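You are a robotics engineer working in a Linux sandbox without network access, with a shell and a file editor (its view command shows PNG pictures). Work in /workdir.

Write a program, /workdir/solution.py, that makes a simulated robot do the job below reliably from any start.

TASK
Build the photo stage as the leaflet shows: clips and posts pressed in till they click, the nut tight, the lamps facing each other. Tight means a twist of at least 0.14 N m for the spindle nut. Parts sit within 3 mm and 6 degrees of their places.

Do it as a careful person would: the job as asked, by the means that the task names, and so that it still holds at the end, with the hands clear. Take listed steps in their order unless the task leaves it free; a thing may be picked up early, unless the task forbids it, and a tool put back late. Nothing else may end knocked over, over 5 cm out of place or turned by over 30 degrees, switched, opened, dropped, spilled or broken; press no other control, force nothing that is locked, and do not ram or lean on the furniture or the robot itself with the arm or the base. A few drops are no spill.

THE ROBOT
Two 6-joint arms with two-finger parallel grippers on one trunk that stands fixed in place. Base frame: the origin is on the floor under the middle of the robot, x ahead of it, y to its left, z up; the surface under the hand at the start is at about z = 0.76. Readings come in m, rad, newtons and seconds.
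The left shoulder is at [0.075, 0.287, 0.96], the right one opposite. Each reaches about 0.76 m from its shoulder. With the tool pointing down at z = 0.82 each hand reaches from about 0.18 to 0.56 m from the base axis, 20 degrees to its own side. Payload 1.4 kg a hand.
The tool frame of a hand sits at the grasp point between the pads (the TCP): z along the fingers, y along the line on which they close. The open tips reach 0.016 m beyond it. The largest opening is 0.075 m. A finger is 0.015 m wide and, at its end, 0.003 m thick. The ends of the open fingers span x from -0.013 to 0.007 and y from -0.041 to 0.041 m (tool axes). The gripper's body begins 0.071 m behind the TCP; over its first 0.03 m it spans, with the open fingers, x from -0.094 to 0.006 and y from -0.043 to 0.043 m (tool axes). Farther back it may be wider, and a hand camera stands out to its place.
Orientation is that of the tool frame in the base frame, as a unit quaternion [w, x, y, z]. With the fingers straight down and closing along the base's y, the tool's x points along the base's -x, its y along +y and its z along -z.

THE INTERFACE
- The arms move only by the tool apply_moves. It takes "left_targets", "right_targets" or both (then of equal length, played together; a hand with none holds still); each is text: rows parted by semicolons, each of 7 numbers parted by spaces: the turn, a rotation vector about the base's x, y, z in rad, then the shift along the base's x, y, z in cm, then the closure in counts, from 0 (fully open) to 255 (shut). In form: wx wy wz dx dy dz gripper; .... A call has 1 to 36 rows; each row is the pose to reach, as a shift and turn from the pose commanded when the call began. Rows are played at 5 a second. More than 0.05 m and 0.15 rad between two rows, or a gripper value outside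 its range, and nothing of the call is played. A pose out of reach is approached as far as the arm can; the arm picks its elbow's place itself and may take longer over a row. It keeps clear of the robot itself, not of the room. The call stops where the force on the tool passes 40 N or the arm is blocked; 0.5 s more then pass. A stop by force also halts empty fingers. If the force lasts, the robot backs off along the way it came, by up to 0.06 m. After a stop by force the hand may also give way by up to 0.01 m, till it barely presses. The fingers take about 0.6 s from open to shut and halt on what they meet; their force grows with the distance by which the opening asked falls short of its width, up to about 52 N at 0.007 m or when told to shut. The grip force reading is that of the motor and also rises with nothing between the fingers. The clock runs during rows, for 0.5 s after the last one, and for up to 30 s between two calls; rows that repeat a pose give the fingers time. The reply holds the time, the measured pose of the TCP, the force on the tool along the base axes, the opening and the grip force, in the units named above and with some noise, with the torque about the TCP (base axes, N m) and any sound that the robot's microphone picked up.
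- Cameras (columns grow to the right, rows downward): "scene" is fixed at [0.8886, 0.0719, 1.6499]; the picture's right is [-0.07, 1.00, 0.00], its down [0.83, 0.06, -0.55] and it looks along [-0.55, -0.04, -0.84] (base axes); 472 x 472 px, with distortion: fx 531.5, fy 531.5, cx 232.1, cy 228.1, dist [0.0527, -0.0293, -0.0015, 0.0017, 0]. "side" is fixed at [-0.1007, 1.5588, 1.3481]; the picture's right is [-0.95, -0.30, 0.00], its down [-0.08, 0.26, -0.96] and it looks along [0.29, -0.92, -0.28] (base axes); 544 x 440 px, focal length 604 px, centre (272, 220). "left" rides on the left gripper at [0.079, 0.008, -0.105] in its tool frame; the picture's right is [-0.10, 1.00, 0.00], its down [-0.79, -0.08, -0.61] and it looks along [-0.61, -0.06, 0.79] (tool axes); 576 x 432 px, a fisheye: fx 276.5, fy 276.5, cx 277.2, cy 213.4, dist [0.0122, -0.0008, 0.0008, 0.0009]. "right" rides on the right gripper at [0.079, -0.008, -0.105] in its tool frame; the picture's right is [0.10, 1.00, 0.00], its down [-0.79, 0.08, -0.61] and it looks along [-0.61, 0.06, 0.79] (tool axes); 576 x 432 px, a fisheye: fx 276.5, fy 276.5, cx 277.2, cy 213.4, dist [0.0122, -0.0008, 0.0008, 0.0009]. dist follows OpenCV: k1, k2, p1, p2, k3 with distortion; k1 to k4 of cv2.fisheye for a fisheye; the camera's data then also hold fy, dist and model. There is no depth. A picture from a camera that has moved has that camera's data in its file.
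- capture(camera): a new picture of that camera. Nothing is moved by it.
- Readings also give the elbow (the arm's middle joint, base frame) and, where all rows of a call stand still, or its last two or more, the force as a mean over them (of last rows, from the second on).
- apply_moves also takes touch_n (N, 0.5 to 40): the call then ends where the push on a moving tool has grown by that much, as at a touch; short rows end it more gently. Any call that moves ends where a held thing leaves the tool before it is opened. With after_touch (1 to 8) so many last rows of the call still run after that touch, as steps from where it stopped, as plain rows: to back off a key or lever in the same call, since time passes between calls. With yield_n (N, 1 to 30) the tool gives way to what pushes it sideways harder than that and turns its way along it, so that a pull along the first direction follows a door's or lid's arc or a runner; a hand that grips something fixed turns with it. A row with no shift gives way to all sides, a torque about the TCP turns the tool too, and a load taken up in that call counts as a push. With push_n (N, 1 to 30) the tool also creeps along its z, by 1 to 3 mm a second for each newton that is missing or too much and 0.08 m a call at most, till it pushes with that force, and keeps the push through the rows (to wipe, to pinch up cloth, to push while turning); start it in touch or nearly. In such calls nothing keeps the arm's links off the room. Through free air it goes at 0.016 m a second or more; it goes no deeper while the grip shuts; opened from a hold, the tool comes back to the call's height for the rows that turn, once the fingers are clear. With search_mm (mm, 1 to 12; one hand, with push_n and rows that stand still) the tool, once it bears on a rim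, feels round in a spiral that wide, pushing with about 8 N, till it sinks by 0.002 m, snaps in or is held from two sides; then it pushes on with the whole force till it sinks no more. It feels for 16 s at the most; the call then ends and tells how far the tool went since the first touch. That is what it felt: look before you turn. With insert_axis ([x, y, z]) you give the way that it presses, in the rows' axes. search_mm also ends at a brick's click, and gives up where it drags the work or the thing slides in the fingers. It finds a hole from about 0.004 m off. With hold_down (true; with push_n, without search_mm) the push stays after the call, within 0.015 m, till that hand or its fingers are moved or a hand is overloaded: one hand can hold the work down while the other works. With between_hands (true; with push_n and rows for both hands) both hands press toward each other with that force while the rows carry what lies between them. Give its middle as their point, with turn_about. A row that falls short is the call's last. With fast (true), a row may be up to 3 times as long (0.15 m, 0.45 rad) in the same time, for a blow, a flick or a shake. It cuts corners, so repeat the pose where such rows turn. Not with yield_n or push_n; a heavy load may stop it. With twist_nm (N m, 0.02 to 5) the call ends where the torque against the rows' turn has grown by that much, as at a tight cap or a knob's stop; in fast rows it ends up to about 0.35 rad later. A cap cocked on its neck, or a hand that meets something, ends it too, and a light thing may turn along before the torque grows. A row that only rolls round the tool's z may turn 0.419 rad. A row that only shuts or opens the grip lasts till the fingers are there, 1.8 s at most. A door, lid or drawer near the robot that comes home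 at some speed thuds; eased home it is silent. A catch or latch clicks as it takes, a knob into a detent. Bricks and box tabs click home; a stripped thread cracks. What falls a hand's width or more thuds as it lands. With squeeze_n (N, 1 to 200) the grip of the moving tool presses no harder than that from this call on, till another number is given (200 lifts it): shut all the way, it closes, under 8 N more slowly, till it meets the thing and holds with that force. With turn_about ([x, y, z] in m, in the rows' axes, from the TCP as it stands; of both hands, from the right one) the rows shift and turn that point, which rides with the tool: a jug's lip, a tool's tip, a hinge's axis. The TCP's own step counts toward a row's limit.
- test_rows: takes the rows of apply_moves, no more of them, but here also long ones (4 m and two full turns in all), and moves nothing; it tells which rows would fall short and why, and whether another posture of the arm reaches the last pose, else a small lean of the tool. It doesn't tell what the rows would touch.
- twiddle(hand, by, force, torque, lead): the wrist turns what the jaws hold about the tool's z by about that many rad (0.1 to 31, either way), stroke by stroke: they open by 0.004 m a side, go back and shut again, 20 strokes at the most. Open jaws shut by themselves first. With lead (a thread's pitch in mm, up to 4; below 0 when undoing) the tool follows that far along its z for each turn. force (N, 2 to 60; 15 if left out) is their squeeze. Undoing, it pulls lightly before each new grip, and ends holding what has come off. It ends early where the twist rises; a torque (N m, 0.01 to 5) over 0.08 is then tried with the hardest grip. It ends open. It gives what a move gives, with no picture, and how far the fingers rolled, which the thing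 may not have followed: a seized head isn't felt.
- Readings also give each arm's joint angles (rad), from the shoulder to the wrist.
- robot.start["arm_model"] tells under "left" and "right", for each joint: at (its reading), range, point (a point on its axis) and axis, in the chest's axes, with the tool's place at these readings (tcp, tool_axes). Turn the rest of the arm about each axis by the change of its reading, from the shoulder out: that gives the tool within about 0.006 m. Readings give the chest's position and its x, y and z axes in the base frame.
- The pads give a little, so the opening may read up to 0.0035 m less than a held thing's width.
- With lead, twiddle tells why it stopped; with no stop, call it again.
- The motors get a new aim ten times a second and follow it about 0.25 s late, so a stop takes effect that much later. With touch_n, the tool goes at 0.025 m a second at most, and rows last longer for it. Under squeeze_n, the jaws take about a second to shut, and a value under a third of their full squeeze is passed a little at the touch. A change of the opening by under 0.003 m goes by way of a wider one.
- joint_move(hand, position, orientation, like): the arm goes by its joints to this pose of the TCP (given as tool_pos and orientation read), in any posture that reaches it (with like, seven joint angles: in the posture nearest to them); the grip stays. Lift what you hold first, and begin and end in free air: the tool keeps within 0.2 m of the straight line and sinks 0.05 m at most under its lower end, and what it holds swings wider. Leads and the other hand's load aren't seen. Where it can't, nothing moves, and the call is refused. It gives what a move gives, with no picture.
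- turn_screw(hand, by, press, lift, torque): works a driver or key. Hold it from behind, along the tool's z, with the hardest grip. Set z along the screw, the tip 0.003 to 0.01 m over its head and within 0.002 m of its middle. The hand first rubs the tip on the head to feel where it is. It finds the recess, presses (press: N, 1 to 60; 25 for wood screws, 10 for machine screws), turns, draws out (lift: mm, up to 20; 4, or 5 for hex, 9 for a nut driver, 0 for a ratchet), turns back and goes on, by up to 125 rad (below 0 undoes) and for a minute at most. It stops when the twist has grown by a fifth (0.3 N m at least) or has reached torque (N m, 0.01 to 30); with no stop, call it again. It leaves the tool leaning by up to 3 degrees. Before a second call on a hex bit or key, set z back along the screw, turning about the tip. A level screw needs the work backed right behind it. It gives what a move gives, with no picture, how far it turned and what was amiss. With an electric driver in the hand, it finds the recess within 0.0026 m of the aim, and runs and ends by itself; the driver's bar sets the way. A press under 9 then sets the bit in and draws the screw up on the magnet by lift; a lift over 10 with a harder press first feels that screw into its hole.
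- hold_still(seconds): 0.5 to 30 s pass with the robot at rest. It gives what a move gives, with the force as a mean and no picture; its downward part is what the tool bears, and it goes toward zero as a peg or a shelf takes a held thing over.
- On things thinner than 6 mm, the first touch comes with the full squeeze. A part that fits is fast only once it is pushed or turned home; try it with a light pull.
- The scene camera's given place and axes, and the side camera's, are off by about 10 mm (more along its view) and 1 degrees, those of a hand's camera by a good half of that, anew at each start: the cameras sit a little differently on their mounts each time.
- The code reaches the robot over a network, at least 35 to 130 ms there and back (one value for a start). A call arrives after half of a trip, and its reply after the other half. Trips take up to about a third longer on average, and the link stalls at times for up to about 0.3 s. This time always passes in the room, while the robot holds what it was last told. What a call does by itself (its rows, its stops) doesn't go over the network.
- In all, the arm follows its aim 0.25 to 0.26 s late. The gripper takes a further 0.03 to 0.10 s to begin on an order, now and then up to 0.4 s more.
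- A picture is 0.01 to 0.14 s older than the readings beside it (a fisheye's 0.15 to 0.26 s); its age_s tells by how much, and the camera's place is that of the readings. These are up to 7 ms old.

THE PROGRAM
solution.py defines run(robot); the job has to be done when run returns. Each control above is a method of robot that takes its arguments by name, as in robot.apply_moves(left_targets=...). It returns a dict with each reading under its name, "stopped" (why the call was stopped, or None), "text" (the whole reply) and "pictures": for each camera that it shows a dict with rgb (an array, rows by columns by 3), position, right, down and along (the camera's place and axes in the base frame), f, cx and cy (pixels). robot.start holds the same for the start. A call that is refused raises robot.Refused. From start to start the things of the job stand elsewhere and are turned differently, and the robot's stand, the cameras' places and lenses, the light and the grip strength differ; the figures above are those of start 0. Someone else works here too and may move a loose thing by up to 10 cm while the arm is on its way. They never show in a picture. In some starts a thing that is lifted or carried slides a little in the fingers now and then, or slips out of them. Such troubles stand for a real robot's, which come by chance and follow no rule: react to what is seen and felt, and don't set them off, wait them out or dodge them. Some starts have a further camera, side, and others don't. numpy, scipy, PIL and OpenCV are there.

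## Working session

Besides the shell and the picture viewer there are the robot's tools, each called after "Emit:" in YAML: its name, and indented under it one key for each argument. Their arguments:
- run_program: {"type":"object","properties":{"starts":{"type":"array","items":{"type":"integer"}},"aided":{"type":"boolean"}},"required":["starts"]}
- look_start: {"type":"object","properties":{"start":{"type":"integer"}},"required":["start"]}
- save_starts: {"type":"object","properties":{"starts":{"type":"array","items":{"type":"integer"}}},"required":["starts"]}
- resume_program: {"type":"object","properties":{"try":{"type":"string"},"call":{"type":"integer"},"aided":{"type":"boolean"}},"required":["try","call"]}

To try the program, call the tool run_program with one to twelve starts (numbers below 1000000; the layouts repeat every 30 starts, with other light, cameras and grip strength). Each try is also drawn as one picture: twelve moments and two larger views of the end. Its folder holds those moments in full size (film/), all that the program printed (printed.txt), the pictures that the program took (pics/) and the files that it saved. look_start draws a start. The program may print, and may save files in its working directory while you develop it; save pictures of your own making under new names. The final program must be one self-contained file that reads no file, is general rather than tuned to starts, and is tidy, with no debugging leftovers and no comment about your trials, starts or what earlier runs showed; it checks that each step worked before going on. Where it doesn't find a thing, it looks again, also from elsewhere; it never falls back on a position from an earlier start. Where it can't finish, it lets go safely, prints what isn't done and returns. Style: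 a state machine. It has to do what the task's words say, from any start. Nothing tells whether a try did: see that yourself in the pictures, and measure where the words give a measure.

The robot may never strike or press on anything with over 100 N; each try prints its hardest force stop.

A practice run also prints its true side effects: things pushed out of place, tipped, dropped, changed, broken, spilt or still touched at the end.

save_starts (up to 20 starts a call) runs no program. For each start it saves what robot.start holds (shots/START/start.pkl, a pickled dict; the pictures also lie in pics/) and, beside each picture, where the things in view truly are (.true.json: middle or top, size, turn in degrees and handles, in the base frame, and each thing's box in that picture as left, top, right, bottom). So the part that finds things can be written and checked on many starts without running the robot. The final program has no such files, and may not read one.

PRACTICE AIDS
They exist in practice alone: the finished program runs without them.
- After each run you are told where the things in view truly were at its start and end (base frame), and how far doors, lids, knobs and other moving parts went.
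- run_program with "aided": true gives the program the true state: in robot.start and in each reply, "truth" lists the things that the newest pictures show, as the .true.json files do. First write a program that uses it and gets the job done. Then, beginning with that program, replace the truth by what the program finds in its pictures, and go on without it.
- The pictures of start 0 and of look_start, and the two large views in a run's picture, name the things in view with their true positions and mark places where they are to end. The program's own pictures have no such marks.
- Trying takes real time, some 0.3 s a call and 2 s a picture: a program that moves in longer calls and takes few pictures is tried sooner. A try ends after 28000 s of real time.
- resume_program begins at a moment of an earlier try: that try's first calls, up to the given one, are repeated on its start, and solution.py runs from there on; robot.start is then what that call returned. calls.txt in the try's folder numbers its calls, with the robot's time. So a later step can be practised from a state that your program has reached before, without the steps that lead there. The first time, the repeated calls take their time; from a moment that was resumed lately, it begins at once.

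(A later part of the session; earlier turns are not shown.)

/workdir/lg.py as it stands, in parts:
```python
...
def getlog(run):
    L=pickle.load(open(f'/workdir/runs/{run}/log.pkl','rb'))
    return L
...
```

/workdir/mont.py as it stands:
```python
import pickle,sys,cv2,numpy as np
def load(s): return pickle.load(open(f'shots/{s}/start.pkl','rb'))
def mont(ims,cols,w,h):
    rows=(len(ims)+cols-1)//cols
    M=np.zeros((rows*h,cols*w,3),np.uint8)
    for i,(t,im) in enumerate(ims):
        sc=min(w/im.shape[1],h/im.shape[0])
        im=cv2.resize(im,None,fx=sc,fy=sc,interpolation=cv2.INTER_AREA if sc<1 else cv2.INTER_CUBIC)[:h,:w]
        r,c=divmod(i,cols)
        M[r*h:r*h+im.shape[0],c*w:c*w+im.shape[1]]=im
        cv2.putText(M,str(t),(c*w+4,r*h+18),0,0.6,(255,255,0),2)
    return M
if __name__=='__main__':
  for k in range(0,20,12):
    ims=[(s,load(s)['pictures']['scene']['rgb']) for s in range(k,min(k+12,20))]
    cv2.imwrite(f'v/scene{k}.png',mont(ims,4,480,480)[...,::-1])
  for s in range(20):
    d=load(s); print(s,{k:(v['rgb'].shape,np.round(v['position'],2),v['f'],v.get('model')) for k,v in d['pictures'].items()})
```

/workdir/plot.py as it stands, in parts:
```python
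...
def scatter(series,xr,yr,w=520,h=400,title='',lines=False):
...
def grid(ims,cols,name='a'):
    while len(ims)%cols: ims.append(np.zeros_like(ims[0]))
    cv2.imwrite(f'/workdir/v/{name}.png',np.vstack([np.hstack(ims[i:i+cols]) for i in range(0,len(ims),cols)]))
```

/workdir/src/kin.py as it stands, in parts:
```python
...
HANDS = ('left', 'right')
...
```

```bash
cd /workdir; cat src/rec.py src/e3.py; cat h1.py | head -120; cat lg.py fake.py
```

```text
# ---- dev only
import pickle,time,traceback
class Rec:
    def __init__(s,robot):
        s.r=robot; s.start=robot.start; s.Refused=robot.Refused; s.log=[]; s.n=0; s.t0=time.time()
    def __getattr__(s,name):
        f=getattr(s.r,name)
        def call(**kw):
            try: r=f(**kw)
            except s.Refused as e:
                print('REFUSED',name,e); raise
            s.n+=1
            k={a:b for a,b in r.items() if a!='pictures'}
            k['pictures']={c:{a:b for a,b in p.items() if a!='rgb'} for c,p in r.get('pictures',{}).items()}
            s.log.append(dict(n=s.n,name=name,kw=kw,reply=k))
            if r.get('stopped') or any('reach' in a for a in r): print(s.n,'STOP',r.get('stopped'),[a for a in r if 'reach' in a])
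            return r
        return call
    def note(s,**kw): s.log.append(dict(n=s.n,name='note',**kw))
    def save(s): pickle.dump(s.log,open('log.pkl','wb')); print('calls',s.n,'wall',round(time.time()-s.t0))
_send=Arm.send
def send(self,aims,grip=None,**o):
    q0=self.q; r=_send(self,aims,grip,**o)
    if isinstance(self.robot,Rec): self.robot.note(kind='send',hand=self.hand,q0=q0,q=self.q,aim=self.aim,rows=len(aims),width=self.width,f=self.reply[self.hand+'_wrist_force'],t=self.reply[self.hand+'_ft_torque'])
    return r
Arm.send=send
_look=Body.look
def look(self,hand,tag=None):
    v=_look(self,hand); w=self.world
    if isinstance(self.robot,Rec):
        v.n=self.robot.n
        self.robot.note(kind='look',hand=hand,tag=tag or getattr(self,'tag',None),cam=w.camera(hand),tools={h:w.tool(h) for h in HANDS},
          arms={h:{k:x for k,x in a.__dict__.items() if k not in('robot','reply')} for h,a in self.arms.items()},errors=copy.deepcopy(w.errors),P=w.P.astype(np.float32),
          things=[(t.kind,t.found,t.parent if not isinstance(t.parent,Thing) else w.things.index(t.parent),t.T.copy(),w.pose(t)) for t in w.things])
    return v
Body.look=look
KIND={'bearing ring':'ring','white platter':'platter','spindle nut':'nut','red plinth':'plinth','lamp post':'post','yellow card clip':'clip','lamp head':'lamp','orange filter':'orange','blue filter':'blue','green backdrop':'backdrop'}
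SHAPES.update(ring=[Disc('white',26,0,10)],platter=[Disc('white',60,0,5),Disc('white',15,5,17)],nut=[Disc('brass',13,0,12)],plinth=[Disc('red',27,0,33)],
  post=[Disc('steel',7,0,85)],clip=[box('yellow',(-12,12),(-10,10),(0,34))],lamp=[box('slate',(-18,18),(-23,23),(0,36))],orange=[box('orange',(-5,5),(-19,19),(0,51))],blue=[box('blue',(-5,5),(-19,19),(0,51))],
  backdrop=[box('green',(-85,85),(-1.5,1.5),(0,120))])
# tip height, width, headings relative to yaw
GR=dict(ring=(2.5,52,None),platter=(8,32,None),nut=(2.5,26,None),plinth=(14,54,None),post=(52,14,None),clip=(18,24,(90,-90)),lamp=(14,46,(0,180)),orange=(38,10,(90,-90)),blue=(38,10,(90,-90)),backdrop=(98,3,(0,180)))
DIRS=dict(ring=[(0.2,0,-1),(1,0,.2)],platter=[(.3,0,-1),(1,0,.05),(1,0,.6)],nut=[(.3,0,-1),(1,0,.3),(1,0,-.5)],plinth=[(.15,0,-1),(1,0,-1)],post=[(1,0,0),(1,0,-1),(-1,.4,-.2)],
  clip=[(1,0,-.1),(.5,.5,-1),(1,1,-.2),(.1,1,-.5),(0,0,-1)],lamp=[(1,0,0),(.1,0,-1),(1,.8,-.5),(-1,.3,-.5),(.2,1,-.5)],orange=[(1,0,0),(1,1,-.5),(.1,1,-.5),(.5,-1,-.5)],backdrop=[(.3,1,-.2)])
def work(robot):
    S=Surveyor(robot); w=S.world
    for h in HANDS: S.arms[h].anchor()
    for h in HANDS: S.tag='mount'; S.calibrate_mount(h)
    S.park('right')
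    for h in HANDS:
        S.tag='cal'; S.calibrate(h); S.park(h)
    T={}
    for e in [robot.start]+[l['reply'] for l in robot.log if 'reply' in l]:
        for t in e.get('truth') or []: T[(t['name'],tuple(np.round(t['centre'],2)))]=t
    b=[t for t in T.values() if t['name']=='stage base'][0]
    S.review()
    TB=pose(rz(np.radians(b['yaw']+90)),b['centre'][:2]+[BASE_TOP]); G=w.pose(S.base)@inv(TB)
    print('base',offset(w.pose(S.base),TB).round(4))
    for h in HANDS: print(h,(w.errors[h]*1000).round(1).tolist())
    parts=[]
    for t in T.values():
        if t['name'] in KIND:
            th=w.add(KIND[t['name']]); th.tilt=t['tilt']
            w.put(th,None,G@pose(rz(np.radians(t['yaw'])),t['centre'][:2]+[t['foot_top_z'][0]]),spread(1,1,1,1)); parts.append(th)
    robot.note(kind='G',G=G)
    for h in HANDS:
        S.tag='survey'
        for x,y,hd in ((0.27,0.42,0.2),(0.42,0.3,0)):
            S.travel_to(h,tool_pose([x,y*SIDE[h]+.05,1.0],hd*SIDE[h],0.15)); S.look(h)
        S.park(h)
    # stiffness
    for h in HANDS:
        a=S.arms[h]; p=apply(w.pose(S.base),[-.05,.05*SIDE[h],0.016]); X=tool_pose(p,-.6*SIDE[h],0.15)
        S.travel_to(h,shifted(X,[0,0,.06])); a.shut(30); S.glide(h,shifted(X,[0,0,.01])); S.settle(h,shifted(X,[0,0,.01]))
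        for k in range(1,9):
            S.glide(h,shifted(X,[0,0,.01-.002*k])); robot.note(kind='touch',hand=h,goal=shifted(X,[0,0,.01-.002*k]),T=w.tool(h),strain=a.strain)
            if w.tool(h)[2,3]-(X[2,3]+.01-.002*k)>.003: break
        a0=a.aim.copy(); J=jacobian(h,a.q)
        for F in (3,6,9,12,16,20,25,12,0):
            ok=a.send([a0+J[5]*-F/STIFFNESS]*3); robot.note(kind='press',hand=h,F=F,T=w.tool(h),q=a.q,aim=a.aim,f=a.reply[h+'_wrist_force'],t=a.reply[h+'_ft_torque'])
            if not ok: break
        S.glide(h,shifted(X,[0,0,.06])); a.open_to(OPENING); S.park(h)
    done=set()
    order=['clip','lamp','orange','post','nut','plinth','ring','platter','backdrop']
    for kind in order:
      for th in [p for p in parts if p.kind==kind and p.tilt<4]:
        if kind in done: continue
        try:
            tip,wd,hds=GR[kind]; P=w.pose(th); yaw=np.arctan2(P[1,0],P[0,0]); best=None; op=min(OPENING,wd/1000+.022)
            for h in HANDS:
                room=Room(w,h,but=[th]); out=np.arctan2(*(P[:3,3]-shoulder(h))[1::-1])
                for hd in ([yaw+np.radians(d) for d in hds] if hds else out+np.radians([0,-30,30,-60,60,-90,90])):
                    for lean in np.radians([0,10,20,28,35,42]):
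                        X=tool_pose([0,0,0],hd,lean); z=X[:3,2]
                        X[:3,3]=P[:3,3]+[0,0,tip/1000+.008*np.cos(lean)+.0063*np.sin(lean)]-.008*z
                        qs=[w.joints_for(h,shifted(X,[0,0,d])) for d in (0,.04,.06)]
                        lw=min(leeway(q) for q in qs)
                        if lw<.03: continue
                        c=room.clearance(qs[0],op,X)
                        sc=min(lw,.2)-.1*lean+(0 if c>.002 else -1)+min(c,.01)*5
                        if best is None or sc>best[0]: best=(sc,h,X,c,lean)
            if best is None or best[0]<-.5: print(kind,'no grasp',best and best[3]); continue
            _,h,X,c,lean=best; a=S.arms[h]; o=OTHER[h]
            S.travel_to(h,shifted(X,[0,0,.06])); S.tag=kind+' pre'; S.look(h); a.open_to(op)
            S.glide(h,shifted(X,[0,0,.025])); m1=S.settle(h,shifted(X,[0,0,.025])); S.look(h)
            S.glide(h,X); m2=S.settle(h,X,.0006); a.shut(25)
            print(kind,h,'lean',round(lean,2),'miss',round(m1*1000,2),round(m2*1000,2),'width',a.width,a.reply[h+'_finger_force'])
            w.put(th,h,inv(w.tool(h))@P,spread(1,1,1,1)); X=w.tool(h)
            S.glide(h,shifted(X,[0,0,.02])); S.glide(h,shifted(X,[0,0,.06])); S.tag=kind+' own'; S.look(h)
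            mid=(np.min([s.middle for s in th.solids],0)+np.max([s.middle for s in th.solids],0))/2; rng=np.random.default_rng(1)
            for d in DIRS[kind]:
                d=unit(np.array(d,float)); cands=[]
                if hds is None: d=th.T[:3,:3].T@unit([1,0,0]-th.T[:3,2]*th.T[0,2])*d[0]+np.cross(UP,th.T[:3,:3].T@unit([1,0,0]-th.T[:3,2]*th.T[0,2]))*d[1]+UP*d[2]
                rh=Room(w,h,other=False); ro=Room(w,o,but=[th],other=False)
                for _ in range(2500):
                    Th=tool_pose([rng.uniform(.33,.48),rng.uniform(-.1,.1),rng.uniform(1.0,1.12)],-SIDE[h]*rng.uniform(-.5,2.2),rng.uniform(0,1.9)); Th[:3,:3]=Th[:3,:3]@rz(rng.uniform(-1.8,1.8))
                    qh=w.joints_for(h,Th,False)
                    if leeway(qh)<.1: continue
                    c=apply(Th@th.T,mid); ray=-(Th@th.T)[:3,:3]@d
                    for _ in range(4):
                        loc=unit([-.22,0,1]); ax=np.cross(loc,ray); R=rot(ray*rng.uniform(-3.2,3.2))@rot(unit(ax)*np.arccos(loc@ray)); r=rng.uniform(.07,.12)+th.solids[0].size*.8
                        To=pose(R,c-ray*r-R@MOUNTS[o][:3,3]); qo=w.joints_for(o,To,False)
                        if leeway(qo)>.1: cands.append((r*10+.1*np.abs(qh-a.q).sum()+.1*np.abs(qo-S.arms[o].q).sum(),qh,qo,Th,To))
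                for _,qh,qo,Th,To in sorted(cands,key=lambda c:c[0])[:150]:
                    ro.other=rh.balls(h,qh,Th,a.width,rh.load)
                    if ro.clearance(qo,OPENING)>.015 and rh.clearance(qh,a.width)>.025: break
                else: print(kind,d,'no view'); continue
                if Room(w,h).clearance(qh,a.width)<.02: S.park(o)
                S.travel(h,qh); S.travel(o,qo); S.tag=kind+' show'; S.look(o)
            S.park(o); S.travel_to(h,shifted(X,[0,0,.05])); S.settle(h,shifted(X,[0,0,.05])); S.glide(h,shifted(X,[0,0,.022])); S.settle(h,shifted(X,[0,0,.022])); S.glide(h,shifted(X,[0,0,.001]))
            a.open_to(op); w.put(th,None,P,spread(1,1,1,1)); S.glide(h,shifted(X,[0,0,.06])); a.open_to(OPENING); S.park(h); done.add(kind)
        except Trouble as e:
            print(kind,'trouble',e)
            if th.parent: return
def run(robot):
    robot=Rec(robot)
    try: work(robot)
    except Exception: traceback.print_exc(file=__import__('sys').stdout)
    robot.save()
from lg import *
def prism(paint,profile,ys,axis=1):
    n=len(profile)
    C=[(a,y,z) if axis==1 else (y,a,z) for y in ys for a,z in profile]
    E=[(i+k,(i+1)%n+k) for i in range(n) for k in (0,n)]+[(i,i+n) for i in range(n)]
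    return Hull(paint,C,E)
def clip(p):
    fx,fy,fz,bx,by,sl,vz,vy,sz=p
    return [box('yellow',(-bx,bx),(-by,by),(fz,sz)),box('yellow',(-fx,fx),(-fy,fy),(0,fz))]+[prism('yellow',[(s*sl,sz),(s*by,sz),(s*by,34),(s*vy,34),(s*sl,vz)],(-bx,bx),0) for s in(-1,1)]
def lamp(p):
    a,b,c,d,f,l,z0,z1,r=p
    S=[box('slate',(-18,a),(-23,23),(0,36)),box('slate',(a,18),(-23,23),(0,f)),box('lens',(a,a+.1),(-l,l),(z0,z1)),Disc('black',r,-.05,0)]
    for s in(-1,1): S+=[box('slate',(a,b),(s*c,s*23),(f,36)),box('slate',(b,18),(s*d,s*23),(f,36))]
    return S
def orange(p):
    a,b,c,d,e=p
    return [box('orange',(-a,a),(-b,b),(0,c)),box('orange',(-d,d),(-e,e),(c,51))]
def post(p):
    a,b,c,d,e=p
    return [Disc('steel',a,b,c),Disc('steel',d,0,b),Disc('steel',e,c,85)]
def nut(p): return [Disc('brass',p[0],0,12),Disc('black',p[1],12,12.05),Disc('black',p[1],-.05,0)]
def ring(p): return [Disc('steel',26,0,10),Disc('blue',p[0],10,10.03),Disc('white',p[1],10,10.06),Disc('black',p[2],10,10.09)]
def platter(p): return [Disc('white',60,0,p[0]),Disc('white',p[1],p[0],17),Disc('black',p[2],17,17.05),Disc('black',p[2],-.05,0)]
def plinth(p): return [Disc('red',p[0],0,p[1]),Disc('black',p[2],-.05,0)]
P0=dict(clip=[8,5,11,12,10,1.8,28,5,17],lamp=[11,16,19.5,14.5,3,15,4,34,4.4],orange=[2,19,37,5,19],post=[7,13,73,5,4],nut=[13,4.5],ring=[21.5,12,4.5],platter=[5,18,4.4],plinth=[27,33,18.3])
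ALL=[e for r in('007_start7','007_start2') for e in looks(r)]
ims=[]
for k in sys.argv[1].split(','):
    make=globals()[k];O=[]
    for e in ALL:
        if e['tag'].split()[0]!=k: continue
        th=min([t for t in e['things'] if t[0]==k],key=lambda t:min(np.linalg.norm(t[4][:3,3]-T[:3,3]) for T in e['tools'].values()))
        oth=[(finger_solids(e['arms'][h]['width']),e['tools'][h]) for h in HANDS]
        m=fit(e['view'],e['cam'],make(P0[k]),th[4],spread(1.5,1.5,2,2),oth)
        if m.quality>.4: O.append([e['view'],e['cam'],m.T,oth,m.T,e['tag'],th[4]])
        else: print('skip',e['tag'],m.quality)
    print(k);p=paramfit(make,P0[k],O,1.5,cov=spread(3,3,5,5))
    for o in O:
        ims.append((o[5],draw(o[0],Outline(o[0],o[1],make(p),o[2],o[3]),o[2],4,pad=10)))
save('a',ims,6,320,320)
from dev import *
def getlog(run):
    L=pickle.load(open(f'/workdir/runs/{run}/log.pkl','rb'))
    return L
def looks(run,L=None):
    L=L or getlog(run);out=[]
    caps={e['n']:e for e in L if e['name']=='capture'}
    files=sorted(f for f in glob.glob(f'/workdir/runs/{run}/pics/*.png') if not os.path.basename(f).startswith('000'))
    files.sort(key=lambda f:int(os.path.basename(f).split('_')[0]))
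    for e,f in zip([e for e in L if e.get('kind')=='look'],files):
        p=dict(caps[e['n']]['reply']['pictures'][e['hand']]);p['rgb']=cv2.imread(f)[...,::-1].copy();e['view']=View(p);e['view'].hand=e['hand'];e['file']=f;e['truth']=caps[e['n']]['reply'].get('truth');out.append(e)
    return out
"""kinematic stand-in for the robot, for dry runs"""
import numpy as np,pickle,json,sys,time
import solution as Z
from mont import load
def truth(s):
    T={}
    for c in ['scene','left','right','side']:
        try: d=json.load(open(f'/workdir/shots/{s}/pics/000_{c}.true.json'))
        except: continue
        for t in d['things']: T[(t['name'],tuple(t['centre']))]=t
    return list(T.values())
class Fake:
    class Refused(Exception): pass
    def __init__(s,n):
        s.start=load(n); s.start['truth']=truth(n); s.t=0
        s.q={h:Z.joints_of(h,s.start[h+'_joint angles']) for h in Z.HANDS}; s.aim=dict(s.q); s.w={h:.075 for h in Z.HANDS}
    def reply(s):
        r=dict(stopped=None,time=s.t,pictures={},text='')
        for h in Z.HANDS:
            q=s.q[h];T=Z.forward(h,q);x,y,z,w=Z.Rotation.from_matrix(T[:3,:3]).as_quat();k=Z.SIDE[h]
            r.update({h+'_tool_pos':T[:3,3],h+'_orientation':[w,x,y,z],h+'_width':s.w[h],h+'_wrist_force':[0,0,0],h+'_ft_torque':[0,0,0],h+'_finger_force':0,h+'_joint angles':[-k*q[0],q[1],0,q[2],q[3],k*q[4]+np.pi/2,k*q[5]]})
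        return r
    def joint_move(s,hand,position,orientation):
        w,x,y,z=orientation; s.aim[hand]=Z.inverse(hand,Z.pose(Z.Rotation.from_quat([x,y,z,w]).as_matrix(),position)); return s.reply()
    def apply_moves(s,**k):
        for h in Z.HANDS:
            if h+'_targets' in k:
                rows=np.array([r.split() for r in k[h+'_targets'].split(';')],float); A=Z.forward(h,s.aim[h]); last=A; s.t+=.2*len(rows)+.5
                for r in rows:
                    T=Z.nudged(A,r[:6]*[1,1,1,.01,.01,.01]); g=Z.gap(T,last); last=T; assert g[0]<.05 and g[1]<.15
                    s.aim[h]=Z.inverse(h,T); s.q[h]=np.clip(s.q[h],s.aim[h]-Z.FRICTION_AHEAD*1.1,s.aim[h]+Z.FRICTION_BACK*.9); s.w[h]=.075*(1-r[6]/255)
        return s.reply()
    def capture(s,camera): return dict(pictures={camera:s.start['pictures'][camera]})
if __name__=='__main__':
    f=Fake(int(sys.argv[1])); b=[t for t in f.start['truth'] if t['name']=='stage base'][0]
    def sb(self,view,searching):
        self.world.put(self.base,None,Z.pose(Z.rz(np.radians(b['yaw']+90)),b['centre'][:2]+[.788]),Z.spread(1,1,1,1)); return True
    Z.Surveyor.sight_base=sb; Z.World.check_mount=lambda s,v:True
    Z.run(f); print(f.t)
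```

View /workdir/start0/pics/000_scene.png

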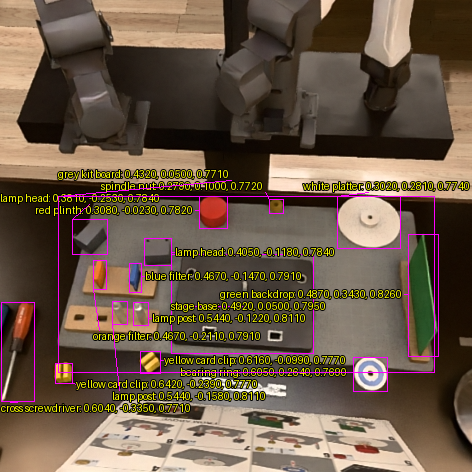

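```bash
cd /workdir; cat tt.py; python tt.py; cat dev.py; ls runs runs/007_start7 | head -50
```

```text
import json,glob,sys
for s in range(30):
    T={}
    for c in ['scene','left','right','side']:
        try: d=json.load(open(f'shots/{s}/pics/000_{c}.true.json'))
        except: continue
        for t in d['things']:
            if 'yaw' not in t: 
                if s<5 and c=='scene': print(t)
                t['yaw']=999
            T[(t['name'],tuple(t['centre']))]=t
    out=[]
    for (n,c),t in sorted(T.items()):
        if n.split()[-1] in ('screwdriver','block','filter','post'): continue
        out.append(f"{n.split()[-1]}({c[0]*1000:.0f},{c[1]*1000:.0f},{c[2]*1000:.0f};{t['yaw']:.0f}{'/t%d'%t['tilt'] if t.get('tilt',0)>3 else ''})")
    print(s,' '.join(out))
0 ring(605,264,769;-75/t9) backdrop(487,343,826;0) board(432,50,771;-90) head(381,-253,784;-119) head(405,-118,784;-174) plinth(308,-23,782;135) nut(279,100,772;-102) base(492,50,795;-90) platter(302,281,774;22) clip(616,-99,777;-46) clip(642,-239,777;12)
1 ring(561,360,771;-34) backdrop(487,443,826;0) board(432,150,771;-90) head(263,-41,783;124/t10) head(329,-149,784;89) plinth(266,88,782;24/t12) nut(263,151,770;-98/t18) base(492,150,795;-90) platter(291,374,774;-166) clip(544,-136,788;-90) clip(585,-102,783;-172)
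2 ring(473,334,771;-141) backdrop(437,393,826;0) board(382,100,771;-90) head(257,-192,784;128) head(314,168,784;138) plinth(290,-82,782;170) nut(325,-5,772;110) base(442,100,795;-90) platter(298,310,774;171) clip(494,-186,788;-90) clip(584,-133,777;-76)
{'name': 'calliper slide', 'centre': [0.531, 0.499, 0.764], 'moves': 'slides', 'axis': [0.0, -1.0, -0.02], 'now': -0.0, 'shut_open': [0.0, 0.1]}
3 ring(622,173,765;-3) slide(531,499,764;999) backdrop(487,293,826;0) head(293,-185,784;70) head(472,-393,778;58) plinth(256,-8,780;157/t8) nut(248,-90,766;63) base(492,0,795;-90) calliper(519,452,763;-90) platter(387,205,774;-90) clip(601,-163,777;85) clip(605,-52,777;-73)
{'name': 'calliper slide', 'centre': [0.531, 0.499, 0.764], 'moves': 'slides', 'axis': [0.0, -1.0, -0.02], 'now': -0.0, 'shut_open': [0.0, 0.1]}
4 ring(619,210,765;-13) slide(531,499,764;999) backdrop(487,293,826;0) head(345,-191,784;-4) head(453,-332,782;80/t12) plinth(261,78,781;40/t10) nut(355,47,772;83) base(506,-10,795;-70) calliper(519,452,763;-90) platter(387,205,774;-90) clip(586,-214,783;-2) clip(630,-206,777;61)
5 ring(436,215,771;-14) backdrop(437,343,826;0) board(382,50,771;-90) head(229,-244,784;-4) head(292,18,784;128) plinth(317,-120,782;-25) nut(265,159,772;-118) base(442,50,795;-90) platter(252,305,774;-168) clip(463,-90,776;-55/t90) clip(586,-93,777;1)
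6 ring(531,278,771;71) backdrop(437,393,826;0) head(278,-158,784;-160) head(414,-324,778;22) handle(544,-385,771;1) plinth(224,107,782;-73) nut(284,455,766;-164) base(442,100,795;-90) platter(261,246,774;-24) clip(552,-145,777;1) clip(558,-74,777;-15)
7 ring(570,188,765;-75) backdrop(437,293,826;0) board(382,0,771;-90) head(300,-74,784;27) head(323,-366,778;-144) plinth(243,-331,781;119/t10) nut(236,-132,772;124) base(442,0,795;-90) platter(260,246,774;-24) clip(572,-271,777;4) clip(589,-124,777;162)
8 ring(571,370,771;-35) backdrop(487,493,826;0) board(432,200,771;-90) head(253,224,781;160/t8) head(280,45,784;-169) plinth(367,11,782;-64) nut(275,-25,772;-83) base(492,200,795;-90) platter(309,398,774;153) clip(606,-52,771;89/t92) clip(638,-1,777;26)
9 ring(525,361,771;87) backdrop(437,443,826;0) board(382,150,771;-90) head(296,-5,784;25) head(356,-169,784;-57) plate(591,162,768;-92) plinth(234,156,782;107) nut(228,55,772;-72) base(442,150,795;-90) platter(242,380,774;12) clip(534,-29,783;-68) clip(603,140,780;-171/t76)
10 ring(510,384,771;-123) backdrop(437,443,826;0) board(382,150,771;-90) head(225,-121,784;-3) head(307,74,784;-174) plate(591,162,768;-92) plinth(208,254,780;0/t9) nut(230,74,772;-19) base(442,150,795;-90) platter(347,360,774;-173) clip(538,-1,783;-171) clip(579,42,777;161)
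11 ring(509,334,771;-95) backdrop(487,393,826;0) board(432,100,771;-90) head(327,-80,784;-123) head(454,-278,778;-118) handle(594,-385,771;1) plinth(274,121,782;-119) nut(348,54,772;-47) base(492,100,795;-90) platter(401,302,774;-177) clip(607,-15,777;53) clip(609,-94,777;-3)
12 ring(578,282,771;45) backdrop(487,343,826;0) board(432,50,771;-90) head(299,112,784;-105) head(437,-264,784;-131) plinth(276,-229,782;-126) nut(346,-62,772;-151) base(492,50,795;-90) platter(328,260,774;-98) clip(587,-199,783;-55) clip(590,-130,783;45)
13 ring(412,225,771;-50) backdrop(387,343,826;0) board(332,50,771;-90) head(217,-161,784;-66) head(238,-288,781;-178/t9) plinth(253,-69,782;141) nut(226,23,772;-25) base(392,50,795;-90) platter(204,285,774;174) clip(512,-177,777;94) clip(528,-215,770;-63/t90)
14 ring(513,271,771;126) backdrop(437,343,826;0) board(382,50,771;-90) head(246,-226,784;-13) head(260,-74,784;2) plinth(206,25,780;101/t9) nut(289,65,772;91) base(442,50,795;-90) platter(252,297,774;144) clip(563,-109,777;-86) clip(586,-201,777;-176)
15 ring(567,291,768;-10/t7) backdrop(437,393,826;0) board(382,100,771;-90) head(202,118,778;1) head(236,-189,784;96) plinth(292,-22,782;-76) nut(257,-139,772;-113) base(442,100,795;-90) platter(257,256,774;-25) clip(560,-104,772;31/t90) clip(580,-158,777;-110)
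16 ring(590,415,771;123) backdrop(487,493,826;0) board(432,200,771;-90) head(258,274,782;-139/t8) head(278,13,784;157) plinth(310,176,782;-157) nut(373,77,772;-103) base(492,200,795;-90) platter(311,421,774;-162) clip(611,168,777;99) clip(638,-84,777;-113)
17 ring(619,269,765;4) backdrop(487,393,826;0) board(432,100,771;-90) head(274,75,784;-163) head(348,203,784;-19) plinth(406,-219,782;130) nut(301,-133,772;-89) base(492,100,795;-90) platter(387,305,774;-90) clip(506,-173,784;-180/t36) clip(625,-70,777;-163)
18 ring(595,219,770;-143/t12) backdrop(487,343,826;0) board(432,50,771;-90) head(251,-162,778;173) head(361,-311,778;-38) plinth(308,14,782;3) nut(312,87,772;-27) base(492,50,795;-90) platter(317,184,774;88) clip(632,-121,770;79/t90) clip(635,-222,770;-85/t90)
19 ring(508,255,771;149) backdrop(437,343,826;0) board(382,50,771;-90) head(227,-52,784;-153) head(274,-133,784;58) plinth(305,-326,776;85) nut(224,100,772;60) base(442,50,795;-90) platter(240,276,774;-164) clip(539,-126,783;-20) clip(583,-65,777;133)
20 ring(531,396,771;-172) backdrop(437,493,826;0) board(382,200,771;-90) head(235,68,784;-168) head(287,-114,784;107) plinth(229,202,782;60) nut(339,591,766;147) base(442,200,795;-90) platter(337,405,774;-90) clip(577,-9,777;126) clip(593,72,777;6)
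21 ring(564,392,771;179) backdrop(487,443,826;0) board(432,150,771;-90) head(303,-114,784;46) head(384,-68,784;-18) plinth(342,159,782;22) nut(312,236,772;141) base(492,150,795;-90) platter(387,355,774;-90) clip(602,-27,777;23) clip(609,-132,777;29)
22 ring(541,257,771;-110) backdrop(537,343,826;0) board(482,50,771;-90) head(362,-92,784;-25) head(454,-291,781;-137/t7) plinth(431,-169,782;82) nut(343,-157,772;-24) base(532,72,795;-91) calliper(569,502,763;-90) platter(353,236,774;-5) clip(657,-239,777;91) clip(666,-5,777;163)
23 ring(557,338,769;9/t9) backdrop(437,393,826;0) board(382,100,771;-90) head(203,0,781;87/t9) head(255,-188,784;-10) plinth(398,-293,776;-17) nut(254,175,772;-84) base(442,100,795;-90) platter(242,328,774;169) clip(558,-79,777;-143) clip(566,9,777;-58)
24 ring(744,109,771;-159) backdrop(764,216,826;-45) head(243,-131,784;-146) head(378,157,782;-145/t9) screw(221,-453,777;-129) plinth(475,146,782;50) screw(206,-471,777;-129) nut(310,96,766;75) base(560,6,795;-135) platter(596,288,774;-133) clip(465,-304,777;80) clip(486,-235,777;-179)
25 ring(564,425,768;36/t7) backdrop(437,493,826;0) board(382,200,771;-90) head(216,-1,783;-29/t12) head(248,-125,783;77/t16) plinth(389,-144,780;-31/t7) nut(211,206,769;3/t15) base(442,200,795;-90) platter(252,440,774;100) clip(494,-46,788;-90) clip(590,95,777;-20)
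26 ring(593,341,771;-123/t13) backdrop(487,443,826;0) board(432,150,771;-90) head(274,256,784;70) head(355,-1,784;74) plate(641,162,768;-92) plinth(257,-41,780;-85/t9) nut(254,39,766;-81) base(492,150,795;-90) platter(387,355,774;-90) clip(619,-109,777;-74) clip(631,19,772;42/t90)
27 ring(494,288,771;42) backdrop(437,343,826;0) board(382,50,771;-90) head(204,86,781;-86/t9) head(353,-118,784;-69) handle(544,-435,771;1) plinth(239,-17,782;-46) nut(380,436,766;-59) base(442,50,795;-90) platter(257,260,774;88) clip(557,-137,771;81/t92) clip(568,-211,777;-7)
28 ring(500,384,771;0) backdrop(437,443,826;0) board(382,150,771;-90) head(262,208,784;79) head(354,-243,778;94) plinth(296,-114,782;-6) nut(324,30,772;175) base(442,150,795;-90) platter(395,365,774;-95) clip(576,-64,777;51) clip(588,-12,777;-17)
29 ring(574,350,771;-14) backdrop(487,443,826;0) board(432,150,771;-90) head(281,-215,778;38) head(334,-132,784;62) plinth(280,-47,782;52) nut(287,81,772;103) base(492,150,795;-90) platter(304,298,774;117) clip(580,-100,783;-78) clip(611,-20,777;75)
import pickle,sys,os,json,glob
for f in os.environ.get('PARTS','kin cam fit parts arm world find room body survey').split():
    exec(open(f'/workdir/src/{f}.py').read())
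from scipy.optimize import least_squares
from mont import mont,load
np.set_printoptions(precision=4,suppress=True,linewidth=170)
def draw(view,line,T,sc=3,box=None,gam=0.7,pad=25):
    uv,n=line.at(T); d,s=find_edges(line,T,2)
    if box is None:
        lo=np.maximum(uv.min(0)-pad,0).astype(int); hi=np.minimum(uv.max(0)+pad,[view.w,view.h]).astype(int)
    else: lo=np.array(box[:2]);hi=lo+box[2:]
    im=(((view.rgb[lo[1]:hi[1],lo[0]:hi[0]]/255.)**gam)*255).astype(np.uint8)
    im=cv2.resize(im,None,fx=sc,fy=sc,interpolation=cv2.INTER_CUBIC)
    for p,dd,ss in zip(uv,d,s):
        c=(0,255,0) if ss>0.02 and abs(dd)<1 else (255,0,255)
        q=((p-lo+.5)*sc-.5)
        cv2.circle(im,tuple((q*16).astype(int)),16,c,-1,cv2.LINE_AA,4)
    return im
def save(name,ims,cols=4,w=480,h=360):
    cv2.imwrite(f'/workdir/v/{name}.png',mont([(t,np.ascontiguousarray(i)) for t,i in ims],cols,w,h)[...,::-1])
def paramfit(make,p,obs,sig,cov=None,iters=4,verbose=True):
    """obs: list of [view,cam,T,others]; poses refined in place"""
    p=np.array(p,float);p0=p.copy();sig=np.array(sig,float)*np.ones(len(p));cov=spread(1,1,2,2) if cov is None else cov
    for it in range(iters):
        H=np.diag(1/sig**2);g=(p0-p)/sig**2;S=make(p);Q=[]
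        Sp=[make(p+np.eye(len(p))[a]*1e-3) for a in range(len(p))]
        for o in obs:
            v,cam,T,others=o[:4]
            m=fit(v,cam,S,o[4] if len(o)>4 else T,cov,others,start=T,search=False)
            if m.line is None: continue
            o[2]=T=m.T;L=m.line;Q.append(m.quality)
            L=Outline(v,cam,S,T,others,limit=1500)
            eye=apply(inv(T),cam[:3,3]);step=2.5*max(np.linalg.norm(eye-S[0].middle),.06)/v.f[0]
            allP=lambda S:np.concatenate([l[0] for s in S for l in s.lines(eye,step)])
            A=allP(S);idx=np.array([np.abs(A-q).sum(1).argmin() for q in L.P])
            uv,n=L.at(T);d,s=find_edges(L,T,3 if it<2 else 2)
            Jp=[]
            for a in range(len(p)):
                B=allP(Sp[a])
                Jp.append(((v.project(apply(T,B[idx]),cam)-uv)*n).sum(1)/1e-3 if len(B)==len(A) else np.zeros(len(idx)))
            Jp=np.array(Jp).T;Jx=np.einsum('ni,nia->na',n,L.slopes(T))
            w=L.weight*np.minimum(s/.08,1)/(1+(d/(1.5 if it<2 else .7))**2)**2/.35**2
            Hxx=(Jx*w[:,None]).T@Jx+np.linalg.inv(cov);Hpx=(Jp*w[:,None]).T@Jx;K=Hpx@np.linalg.inv(Hxx)
            H+=(Jp*w[:,None]).T@Jp-K@Hpx.T;g+=Jp.T@(w*d)-K@(Jx.T@(w*d))
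        p+=np.linalg.solve(H,g)
    if verbose: print('p',p.round(2),'\nsd',np.sqrt(np.diag(np.linalg.inv(H))).round(2),'q',np.round(Q,2))
    return p
def nominal(h):
    s=SIDE[h]; u,_,vt=np.linalg.svd(np.array([[-.0975*s,.9952,0],[-.7868,-.0770*s,-.6123],[-.6093,-.0597*s,.7907]]).T)
    return pose(u@vt,[0.079,0.0077*s,-0.1046])
runs:
002_start1
004_start0
005_start0
006_start2
006_start3
006_start7
006_start9
007_start2
007_start28
007_start7
007_start9
008_start2
008_start7

runs/007_start7:
calls.txt
film
film.png
log.pkl
pics
printed.txt
solution.py
```

```bash
cd /workdir; cat src/e4.py; cat plot.py; python - <<'E'
from lg import *
L=getlog('008_start7')
S=[e for e in L if e['name']=='note']
print(len(S),[ (k) for k in S[0]], set(e['kind'] for e in S))
E
```

```text
def work(robot):
    S=Surveyor(robot); A=S.arms
    for h in HANDS: A[h].anchor()
    k=int(abs(robot.start['left_tool_pos'][0])*1e4)%2
    S.travel_to('left',tool_pose([.45,.3,.96],-1.0*k,.1+.1*k)); S.travel_to('right',tool_pose([.56-.2*k,-.22,.93],0.0,.55-.55*k))
    def both(aims,tag):
        kw={}
        for h in HANDS:
            st=forward(h,A[h].aim)
            kw[h+'_targets']=';'.join(' '.join('%.6f'%v for v in offset(forward(h,q),st)*[1,1,1,100,100,100])+' 0' for q in aims[h])
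        r=robot.apply_moves(**kw)
        for h in HANDS:
            A[h].aim=aims[h][-1]; A[h].read(r); robot.note(kind='id',tag=tag,hand=h,aim=A[h].aim,q=A[h].q,f=r[h+'_wrist_force'],t=r[h+'_ft_torque'])
    band=np.array([10,32,22,22,17,17])/1000
    for tag,mask in (('a',[1,1,0,0,0,1]),('b',[0,0,1,0,1,0]),('c',[0,0,0,1,0,0])):
        c={h:A[h].q for h in HANDS}
        both({h:list(np.linspace(A[h].aim,c[h],5)[1:]) for h in HANDS},'centre')
        for u in list(range(1,18))+list(range(16,-18,-1))+list(range(-16,13)):
            both({h:[c[h]+band*mask*u/9] for h in HANDS},tag)
    rng=np.random.default_rng(0); c={h:A[h].q for h in HANDS}; way=np.array([1,1,-1,1,1,1])
    for n in (4,8,16):
        for i in range(8):
            d=rng.normal(0,.003,6)*(i>2)
            both({h:list(np.linspace(A[h].aim,c[h]-way*band*3,5)[1:])+[c[h]-way*band*3] for h in HANDS},'back')
            both({h:[A[h].aim+(c[h]+d+way*band-A[h].aim)*np.sin(np.pi/2*(j+1)/n) for j in range(n)] for h in HANDS},'rep%d'%n)
            both({h:[A[h].aim] for h in HANDS},'hold%d'%n)
def run(robot):
    robot=Rec(robot)
    try: work(robot)
    except Exception: traceback.print_exc(file=__import__('sys').stdout)
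    robot.save()
import cv2,numpy as np
def scatter(series,xr,yr,w=520,h=400,title='',lines=False):
    im=np.full((h,w,3),255,np.uint8)
    X=lambda x:int((x-xr[0])/(xr[1]-xr[0])*(w-1));Y=lambda y:int(h-1-(y-yr[0])/(yr[1]-yr[0])*(h-1))
    for r,ax in((xr,0),(yr,1)):
        st=10**np.floor(np.log10((r[1]-r[0])/3));st*=1 if (r[1]-r[0])/st<13 else 2
        for v in np.arange(np.ceil(r[0]/st)*st,r[1],st):
            c=(120,)*3 if abs(v)<1e-9 else (225,)*3
            if ax==0: cv2.line(im,(X(v),0),(X(v),h),c);cv2.putText(im,'%g'%round(v,6),(X(v),h-3),0,.35,(0,0,0))
            else: cv2.line(im,(0,Y(v)),(w,Y(v)),c);cv2.putText(im,'%g'%round(v,6),(0,Y(v)),0,.35,(0,0,0))
    C=[(200,0,0),(0,0,220),(0,140,0),(200,0,200),(0,160,200),(0,0,0),(140,140,0),(120,120,120)]
    for i,(x,y) in enumerate(series):
        P=[(X(a),Y(b)) for a,b in zip(x,y)]
        for p in P: cv2.circle(im,p,2,C[i%8],-1)
        if lines:
            for a,b in zip(P,P[1:]): cv2.line(im,a,b,C[i%8])
    cv2.putText(im,title,(40,15),0,.5,(0,0,0));return im
def grid(ims,cols,name='a'):
    while len(ims)%cols: ims.append(np.zeros_like(ims[0]))
    cv2.imwrite(f'/workdir/v/{name}.png',np.vstack([np.hstack(ims[i:i+cols]) for i in range(0,len(ims),cols)]))
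632 ['n', 'name', 'kind', 'hand', 'q0', 'q', 'aim', 'rows', 'width', 'f', 't'] {'id', 'send'}
```

```bash
cd /workdir; python - <<'E'
from lg import *
from plot import *
ims=[]
for j,tag in ((1,'a'),(3,'c'),(4,'b')):
    ser=[];ser2=[]
    for run in ('008_start7','008_start2'):
        L=getlog(run)
        for h in HANDS:
            E=[e for e in L if e.get('kind')=='id' and e['hand']==h and e['tag']==tag]
            a=np.array([e['aim'][j] for e in E]);q=np.array([e['q'][j] for e in E]);c=q[0]
            ser.append(((a-c)*1000,(q-c)*1000))
            print(run,h,j,np.diff(q*1000).round(1)[5:].tolist())
    ims.append(scatter(ser,(-70,70) if j==1 else(-45,45),(-45,45) if j==1 else (-25,25),title='J%d'%(j+1),lines=True))
grid(ims,3)
E
```

```text
008_start7 left 1 [0.8, 3.7, 1.5, 7.1, 0.1, 5.8, 7.7, -0.0, 1.9, 0.1, 0.3, 0.4, -0.5, 0.1, 0.7, -0.7, -0.0, -0.1, -0.2, -0.1, 0.1, -0.1, -0.2, 0.2, -0.1, -0.6, -1.0, -0.3, 0.2, -0.5, 0.1, -17.1, 0.2, -0.2, -0.7, -1.3, -0.2, -13.9, -2.3, -1.6, -1.6, -0.3, 0.4, -11.9, -8.6, 0.1, -0.4, 0.0, 0.1, 0.1, 0.1, 0.4, 0.2, 0.0, 1.0, 0.0, 0.1, -0.2, -0.0, 0.7, 0.2, 0.1, 1.0, 10.2, 1.3, 0.3, 11.1, 0.1, 1.2, 1.3, 12.4, 0.3, 0.4, 2.9]
008_start7 right 1 [0.4, 0.7, 7.5, 0.1, 7.0, 0.2, 3.2, 0.4, 3.3, 2.2, 2.5, 0.1, 0.5, -0.4, 0.3, -0.1, -0.1, -0.1, -0.1, -0.0, -0.1, 0.7, -1.6, -0.1, 0.3, -0.2, -0.5, -0.3, -0.9, -0.4, -0.3, 0.2, -2.9, -0.7, -2.9, -0.4, -11.1, -3.0, -0.3, -5.6, -3.2, -5.1, -4.6, -3.5, -7.1, -1.3, -0.1, -0.1, 0.1, 0.0, 0.3, -0.0, 0.2, -0.3, 0.0, 0.6, 0.6, 0.1, 0.4, 0.1, -0.4, 0.3, 0.9, 9.8, 0.7, 0.2, 4.9, 0.0, 5.5, 0.1, 12.1, 0.5, 0.3, 7.1]
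008_start2 left 1 [4.8, -0.5, 0.9, 0.1, 0.2, 16.0, 5.2, 0.1, 1.3, 0.1, 1.3, 7.8, -0.1, 0.0, -0.2, 0.0, -1.0, 0.5, -1.4, 0.6, -0.2, -0.7, -0.1, -1.1, -0.3, 0.1, -1.7, -1.4, -2.5, -2.7, -7.6, 0.0, -5.2, -3.5, -0.3, -1.7, -0.1, -15.3, -0.1, -3.2, -0.2, -3.4, -0.4, -6.7, -4.9, 0.0, -0.2, 0.2, -0.1, -0.0, 0.2, 0.1, 1.0, -0.1, -0.0, -0.1, 0.1, 0.2, 0.1, 0.1, 0.3, 4.0, 0.3, 0.8, 4.5, 6.1, 0.2, 4.6, 6.4, 7.3, -0.1, 5.0, 5.5, -0.6]
008_start2 right 1 [-0.3, 4.2, 3.0, 8.9, 0.2, 0.2, 8.7, 1.2, 7.0, 1.3, 11.0, 0.1, -0.2, -0.1, 0.0, -1.2, 0.1, -0.2, -0.2, -0.2, -0.1, -0.1, -1.2, -0.4, -4.7, -0.0, -4.4, -3.0, -2.7, -6.1, -2.0, -3.4, -6.4, 0.0, -3.9, -0.2, -6.8, -1.4, -4.3, -1.7, -4.9, -9.0, -2.7, -8.3, -0.7, 0.0, 0.1, 0.1, -0.2, 0.3, -0.8, 0.2, 0.0, -0.1, 0.4, 0.1, 0.1, 1.1, 0.0, 10.4, 0.0, -0.1, 7.7, 0.3, -0.2, 8.4, 0.0, 7.0, 2.8, 4.3, 3.8, -0.1, 6.9, 0.2]
008_start7 left 3 [0.1, 0.5, 1.4, -0.1, 0.1, 7.0, 0.2, -0.1, -0.1, 12.0, 0.1, 0.1, -0.1, -1.7, -0.1, 0.2, -0.3, 0.0, 0.1, -1.5, -0.5, 0.0, -0.0, -0.0, -0.2, 0.1, -0.1, -0.0, -2.6, -2.0, -0.1, -4.8, -1.7, 0.0, -5.4, -0.2, -1.7, -0.0, 0.0, -4.9, -4.4, -0.1, -0.0, -8.1, -3.6, -0.0, 0.0, 0.0, 0.0, 0.1, -0.2, 0.2, 0.1, -0.1, 0.0, 1.6, -0.2, 0.0, 0.2, 0.1, 0.5, 1.1, 0.0, 0.2, 7.2, 0.0, 0.0, 0.2, 4.9, 0.0, 3.3, 5.4, 0.0, 5.1]
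008_start7 right 3 [0.2, 0.0, 0.0, 7.2, 2.7, 0.2, 0.0, 9.0, 2.0, 0.0, 0.0, -0.0, -0.1, 2.8, 0.1, -0.0, -0.2, -0.0, 0.0, -0.0, -0.2, -0.1, 0.0, -0.2, 0.3, 0.0, 0.0, -0.0, -2.8, -0.1, 0.1, -0.1, -11.2, -3.2, 0.0, -1.3, -2.2, 0.1, -0.2, 0.0, -16.0, -0.1, 0.0, -10.3, -1.9, -0.0, 0.1, -2.1, 0.1, 0.1, 0.1, 0.0, 0.5, 0.0, -0.1, 0.1, 0.2, -0.2, 0.0, 0.4, -0.0, 10.5, 1.5, 0.2, -0.1, 0.2, 6.9, 0.8, 0.0, 7.3, 1.6, 0.3, 7.2, 3.2]
008_start2 left 3 [-0.0, 7.6, 0.1, -0.4, 6.9, 0.5, -0.5, 1.4, 0.1, 0.1, -0.0, 0.3, 0.0, 0.0, 1.8, -0.1, 0.0, 1.3, -1.2, -0.0, 0.0, 0.0, -0.1, -0.1, 0.0, 0.4, -4.3, -1.3, 1.1, 0.0, -1.9, 0.4, -10.4, -1.3, 0.0, 0.6, -9.4, -3.4, -0.2, 0.0, -1.7, 0.3, -12.5, -1.7, 0.4, 0.0, -0.1, 0.1, 0.1, -0.2, 0.5, -0.3, -0.4, 0.0, 2.0, 0.0, -0.5, -0.2, 3.8, 3.8, 0.0, -0.6, 7.8, -0.7, 2.5, 6.9, 0.0, -1.8, 2.8, -0.0, 1.9, 0.4, 0.0, 17.5]
008_start2 right 3 [0.5, -0.7, 0.0, 0.0, 9.3, 1.9, 0.9, -0.2, -0.1, 10.7, 0.4, 0.5, -0.1, -0.5, 0.2, 0.0, -1.9, 0.0, 0.0, 0.3, -1.8, -0.2, 0.0, 0.1, -1.3, -0.3, 0.0, 0.0, 0.0, -8.5, -0.2, 0.0, -6.9, -2.0, -0.3, -0.0, -9.8, -0.0, -0.1, -0.1, -6.4, -2.6, -1.4, -0.1, -5.1, -3.8, 1.4, -0.0, 0.0, 0.4, 0.0, 0.0, 0.0, 1.4, 0.0, 0.0, 0.3, 2.8, 0.1, 2.5, 1.5, 0.0, 0.0, 7.3, 2.6, 0.3, -0.1, 0.1, 9.0, 1.6, 0.0, 0.0, 8.6, 1.8]
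008_start7 left 4 [0.2, 0.1, -0.1, -0.4, 0.2, 7.6, -0.3, 0.0, 0.0, 0.1, 6.8, 1.5, -0.5, -0.0, 0.0, -0.1, -0.8, 0.1, 0.2, -0.1, -0.3, -1.9, -0.1, 0.2, -0.3, -0.2, 0.0, -1.6, 0.0, 0.1, -0.0, -0.2, -3.4, -1.7, 0.4, -5.1, -0.5, -3.7, -2.2, -0.1, 0.4, -5.3, -0.1, -7.0, 0.3, -0.3, 0.3, -0.0, 0.5, -0.3, 0.1, 0.0, 1.7, -0.1, -0.0, 0.0, 2.0, 0.1, 0.1, -0.2, 0.3, 0.7, -0.1, 0.1, -0.3, 0.3, 6.2, -0.2, 1.0, -0.6, 6.4, -0.1, 0.0, 7.2]
008_start7 right 4 [0.3, 0.0, -0.0, -0.4, 2.3, 0.9, -0.4, 2.4, 0.1, 6.6, 0.4, -0.1, 0.1, -2.4, 0.3, 0.1, -0.1, 0.2, -1.3, -0.1, -0.0, 0.2, 0.1, -0.1, -2.0, 0.2, -0.0, -0.0, 0.0, -0.2, 0.2, -2.3, -1.7, -0.0, -0.2, -2.9, -2.0, 0.1, -3.1, -0.2, -1.8, -3.6, -0.4, -1.0, -3.9, -0.1, -0.3, 0.2, -0.0, -0.2, 0.1, 0.1, -0.1, 0.4, -0.0, -0.3, -0.1, 0.3, 2.0, -0.1, -0.1, 2.0, 0.1, -0.4, 0.0, 3.0, 0.3, 1.9, 2.3, 0.8, 0.2, 3.9, -0.0, 2.0]
008_start2 left 4 [0.1, 0.4, 0.1, 0.0, 3.4, 1.3, 0.2, -0.4, 1.7, 5.5, 4.0, 0.0, 0.1, -0.2, -0.0, 0.0, -1.8, 0.1, -0.0, -2.1, 0.0, 0.2, -0.3, 0.5, -0.2, 0.0, -1.2, 0.3, -0.1, -4.0, 0.1, -5.2, -0.1, -3.9, -1.3, 0.3, 0.0, -5.2, -0.1, -0.4, -6.5, -2.4, 0.5, -0.1, -4.8, -0.3, 0.1, 0.3, 1.2, -0.1, 0.2, -0.3, -0.1, 0.2, 2.0, -0.3, -1.4, -0.0, 1.5, 0.1, 0.0, 0.2, -0.3, 4.8, 1.7, 0.1, 3.9, 0.7, -0.2, 5.0, -0.0, 4.9, 0.1, 0.4]
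008_start2 right 4 [-0.1, 0.3, 0.6, 0.3, -0.1, 5.9, 1.2, -0.2, 0.2, 6.9, 2.2, 0.0, 0.2, -0.3, 0.0, -0.2, -1.6, -0.2, 0.0, -0.0, -0.3, -0.1, 0.4, -0.3, 0.2, -1.2, 0.1, -0.2, 0.1, -0.2, -1.6, -0.1, -7.1, -1.8, -0.0, 0.0, -1.7, -8.0, -0.3, -0.1, -0.1, 0.1, -1.5, -7.6, -0.0, 0.1, 0.1, 0.0, 0.0, 0.2, -0.1, 1.7, 0.1, 0.1, 0.1, 0.9, 0.2, 0.0, -0.1, 0.1, 0.3, 0.2, -0.2, 0.2, 1.6, 0.1, 5.3, 1.7, -0.2, 0.2, 5.3, 3.6, -0.0, 0.0]
```

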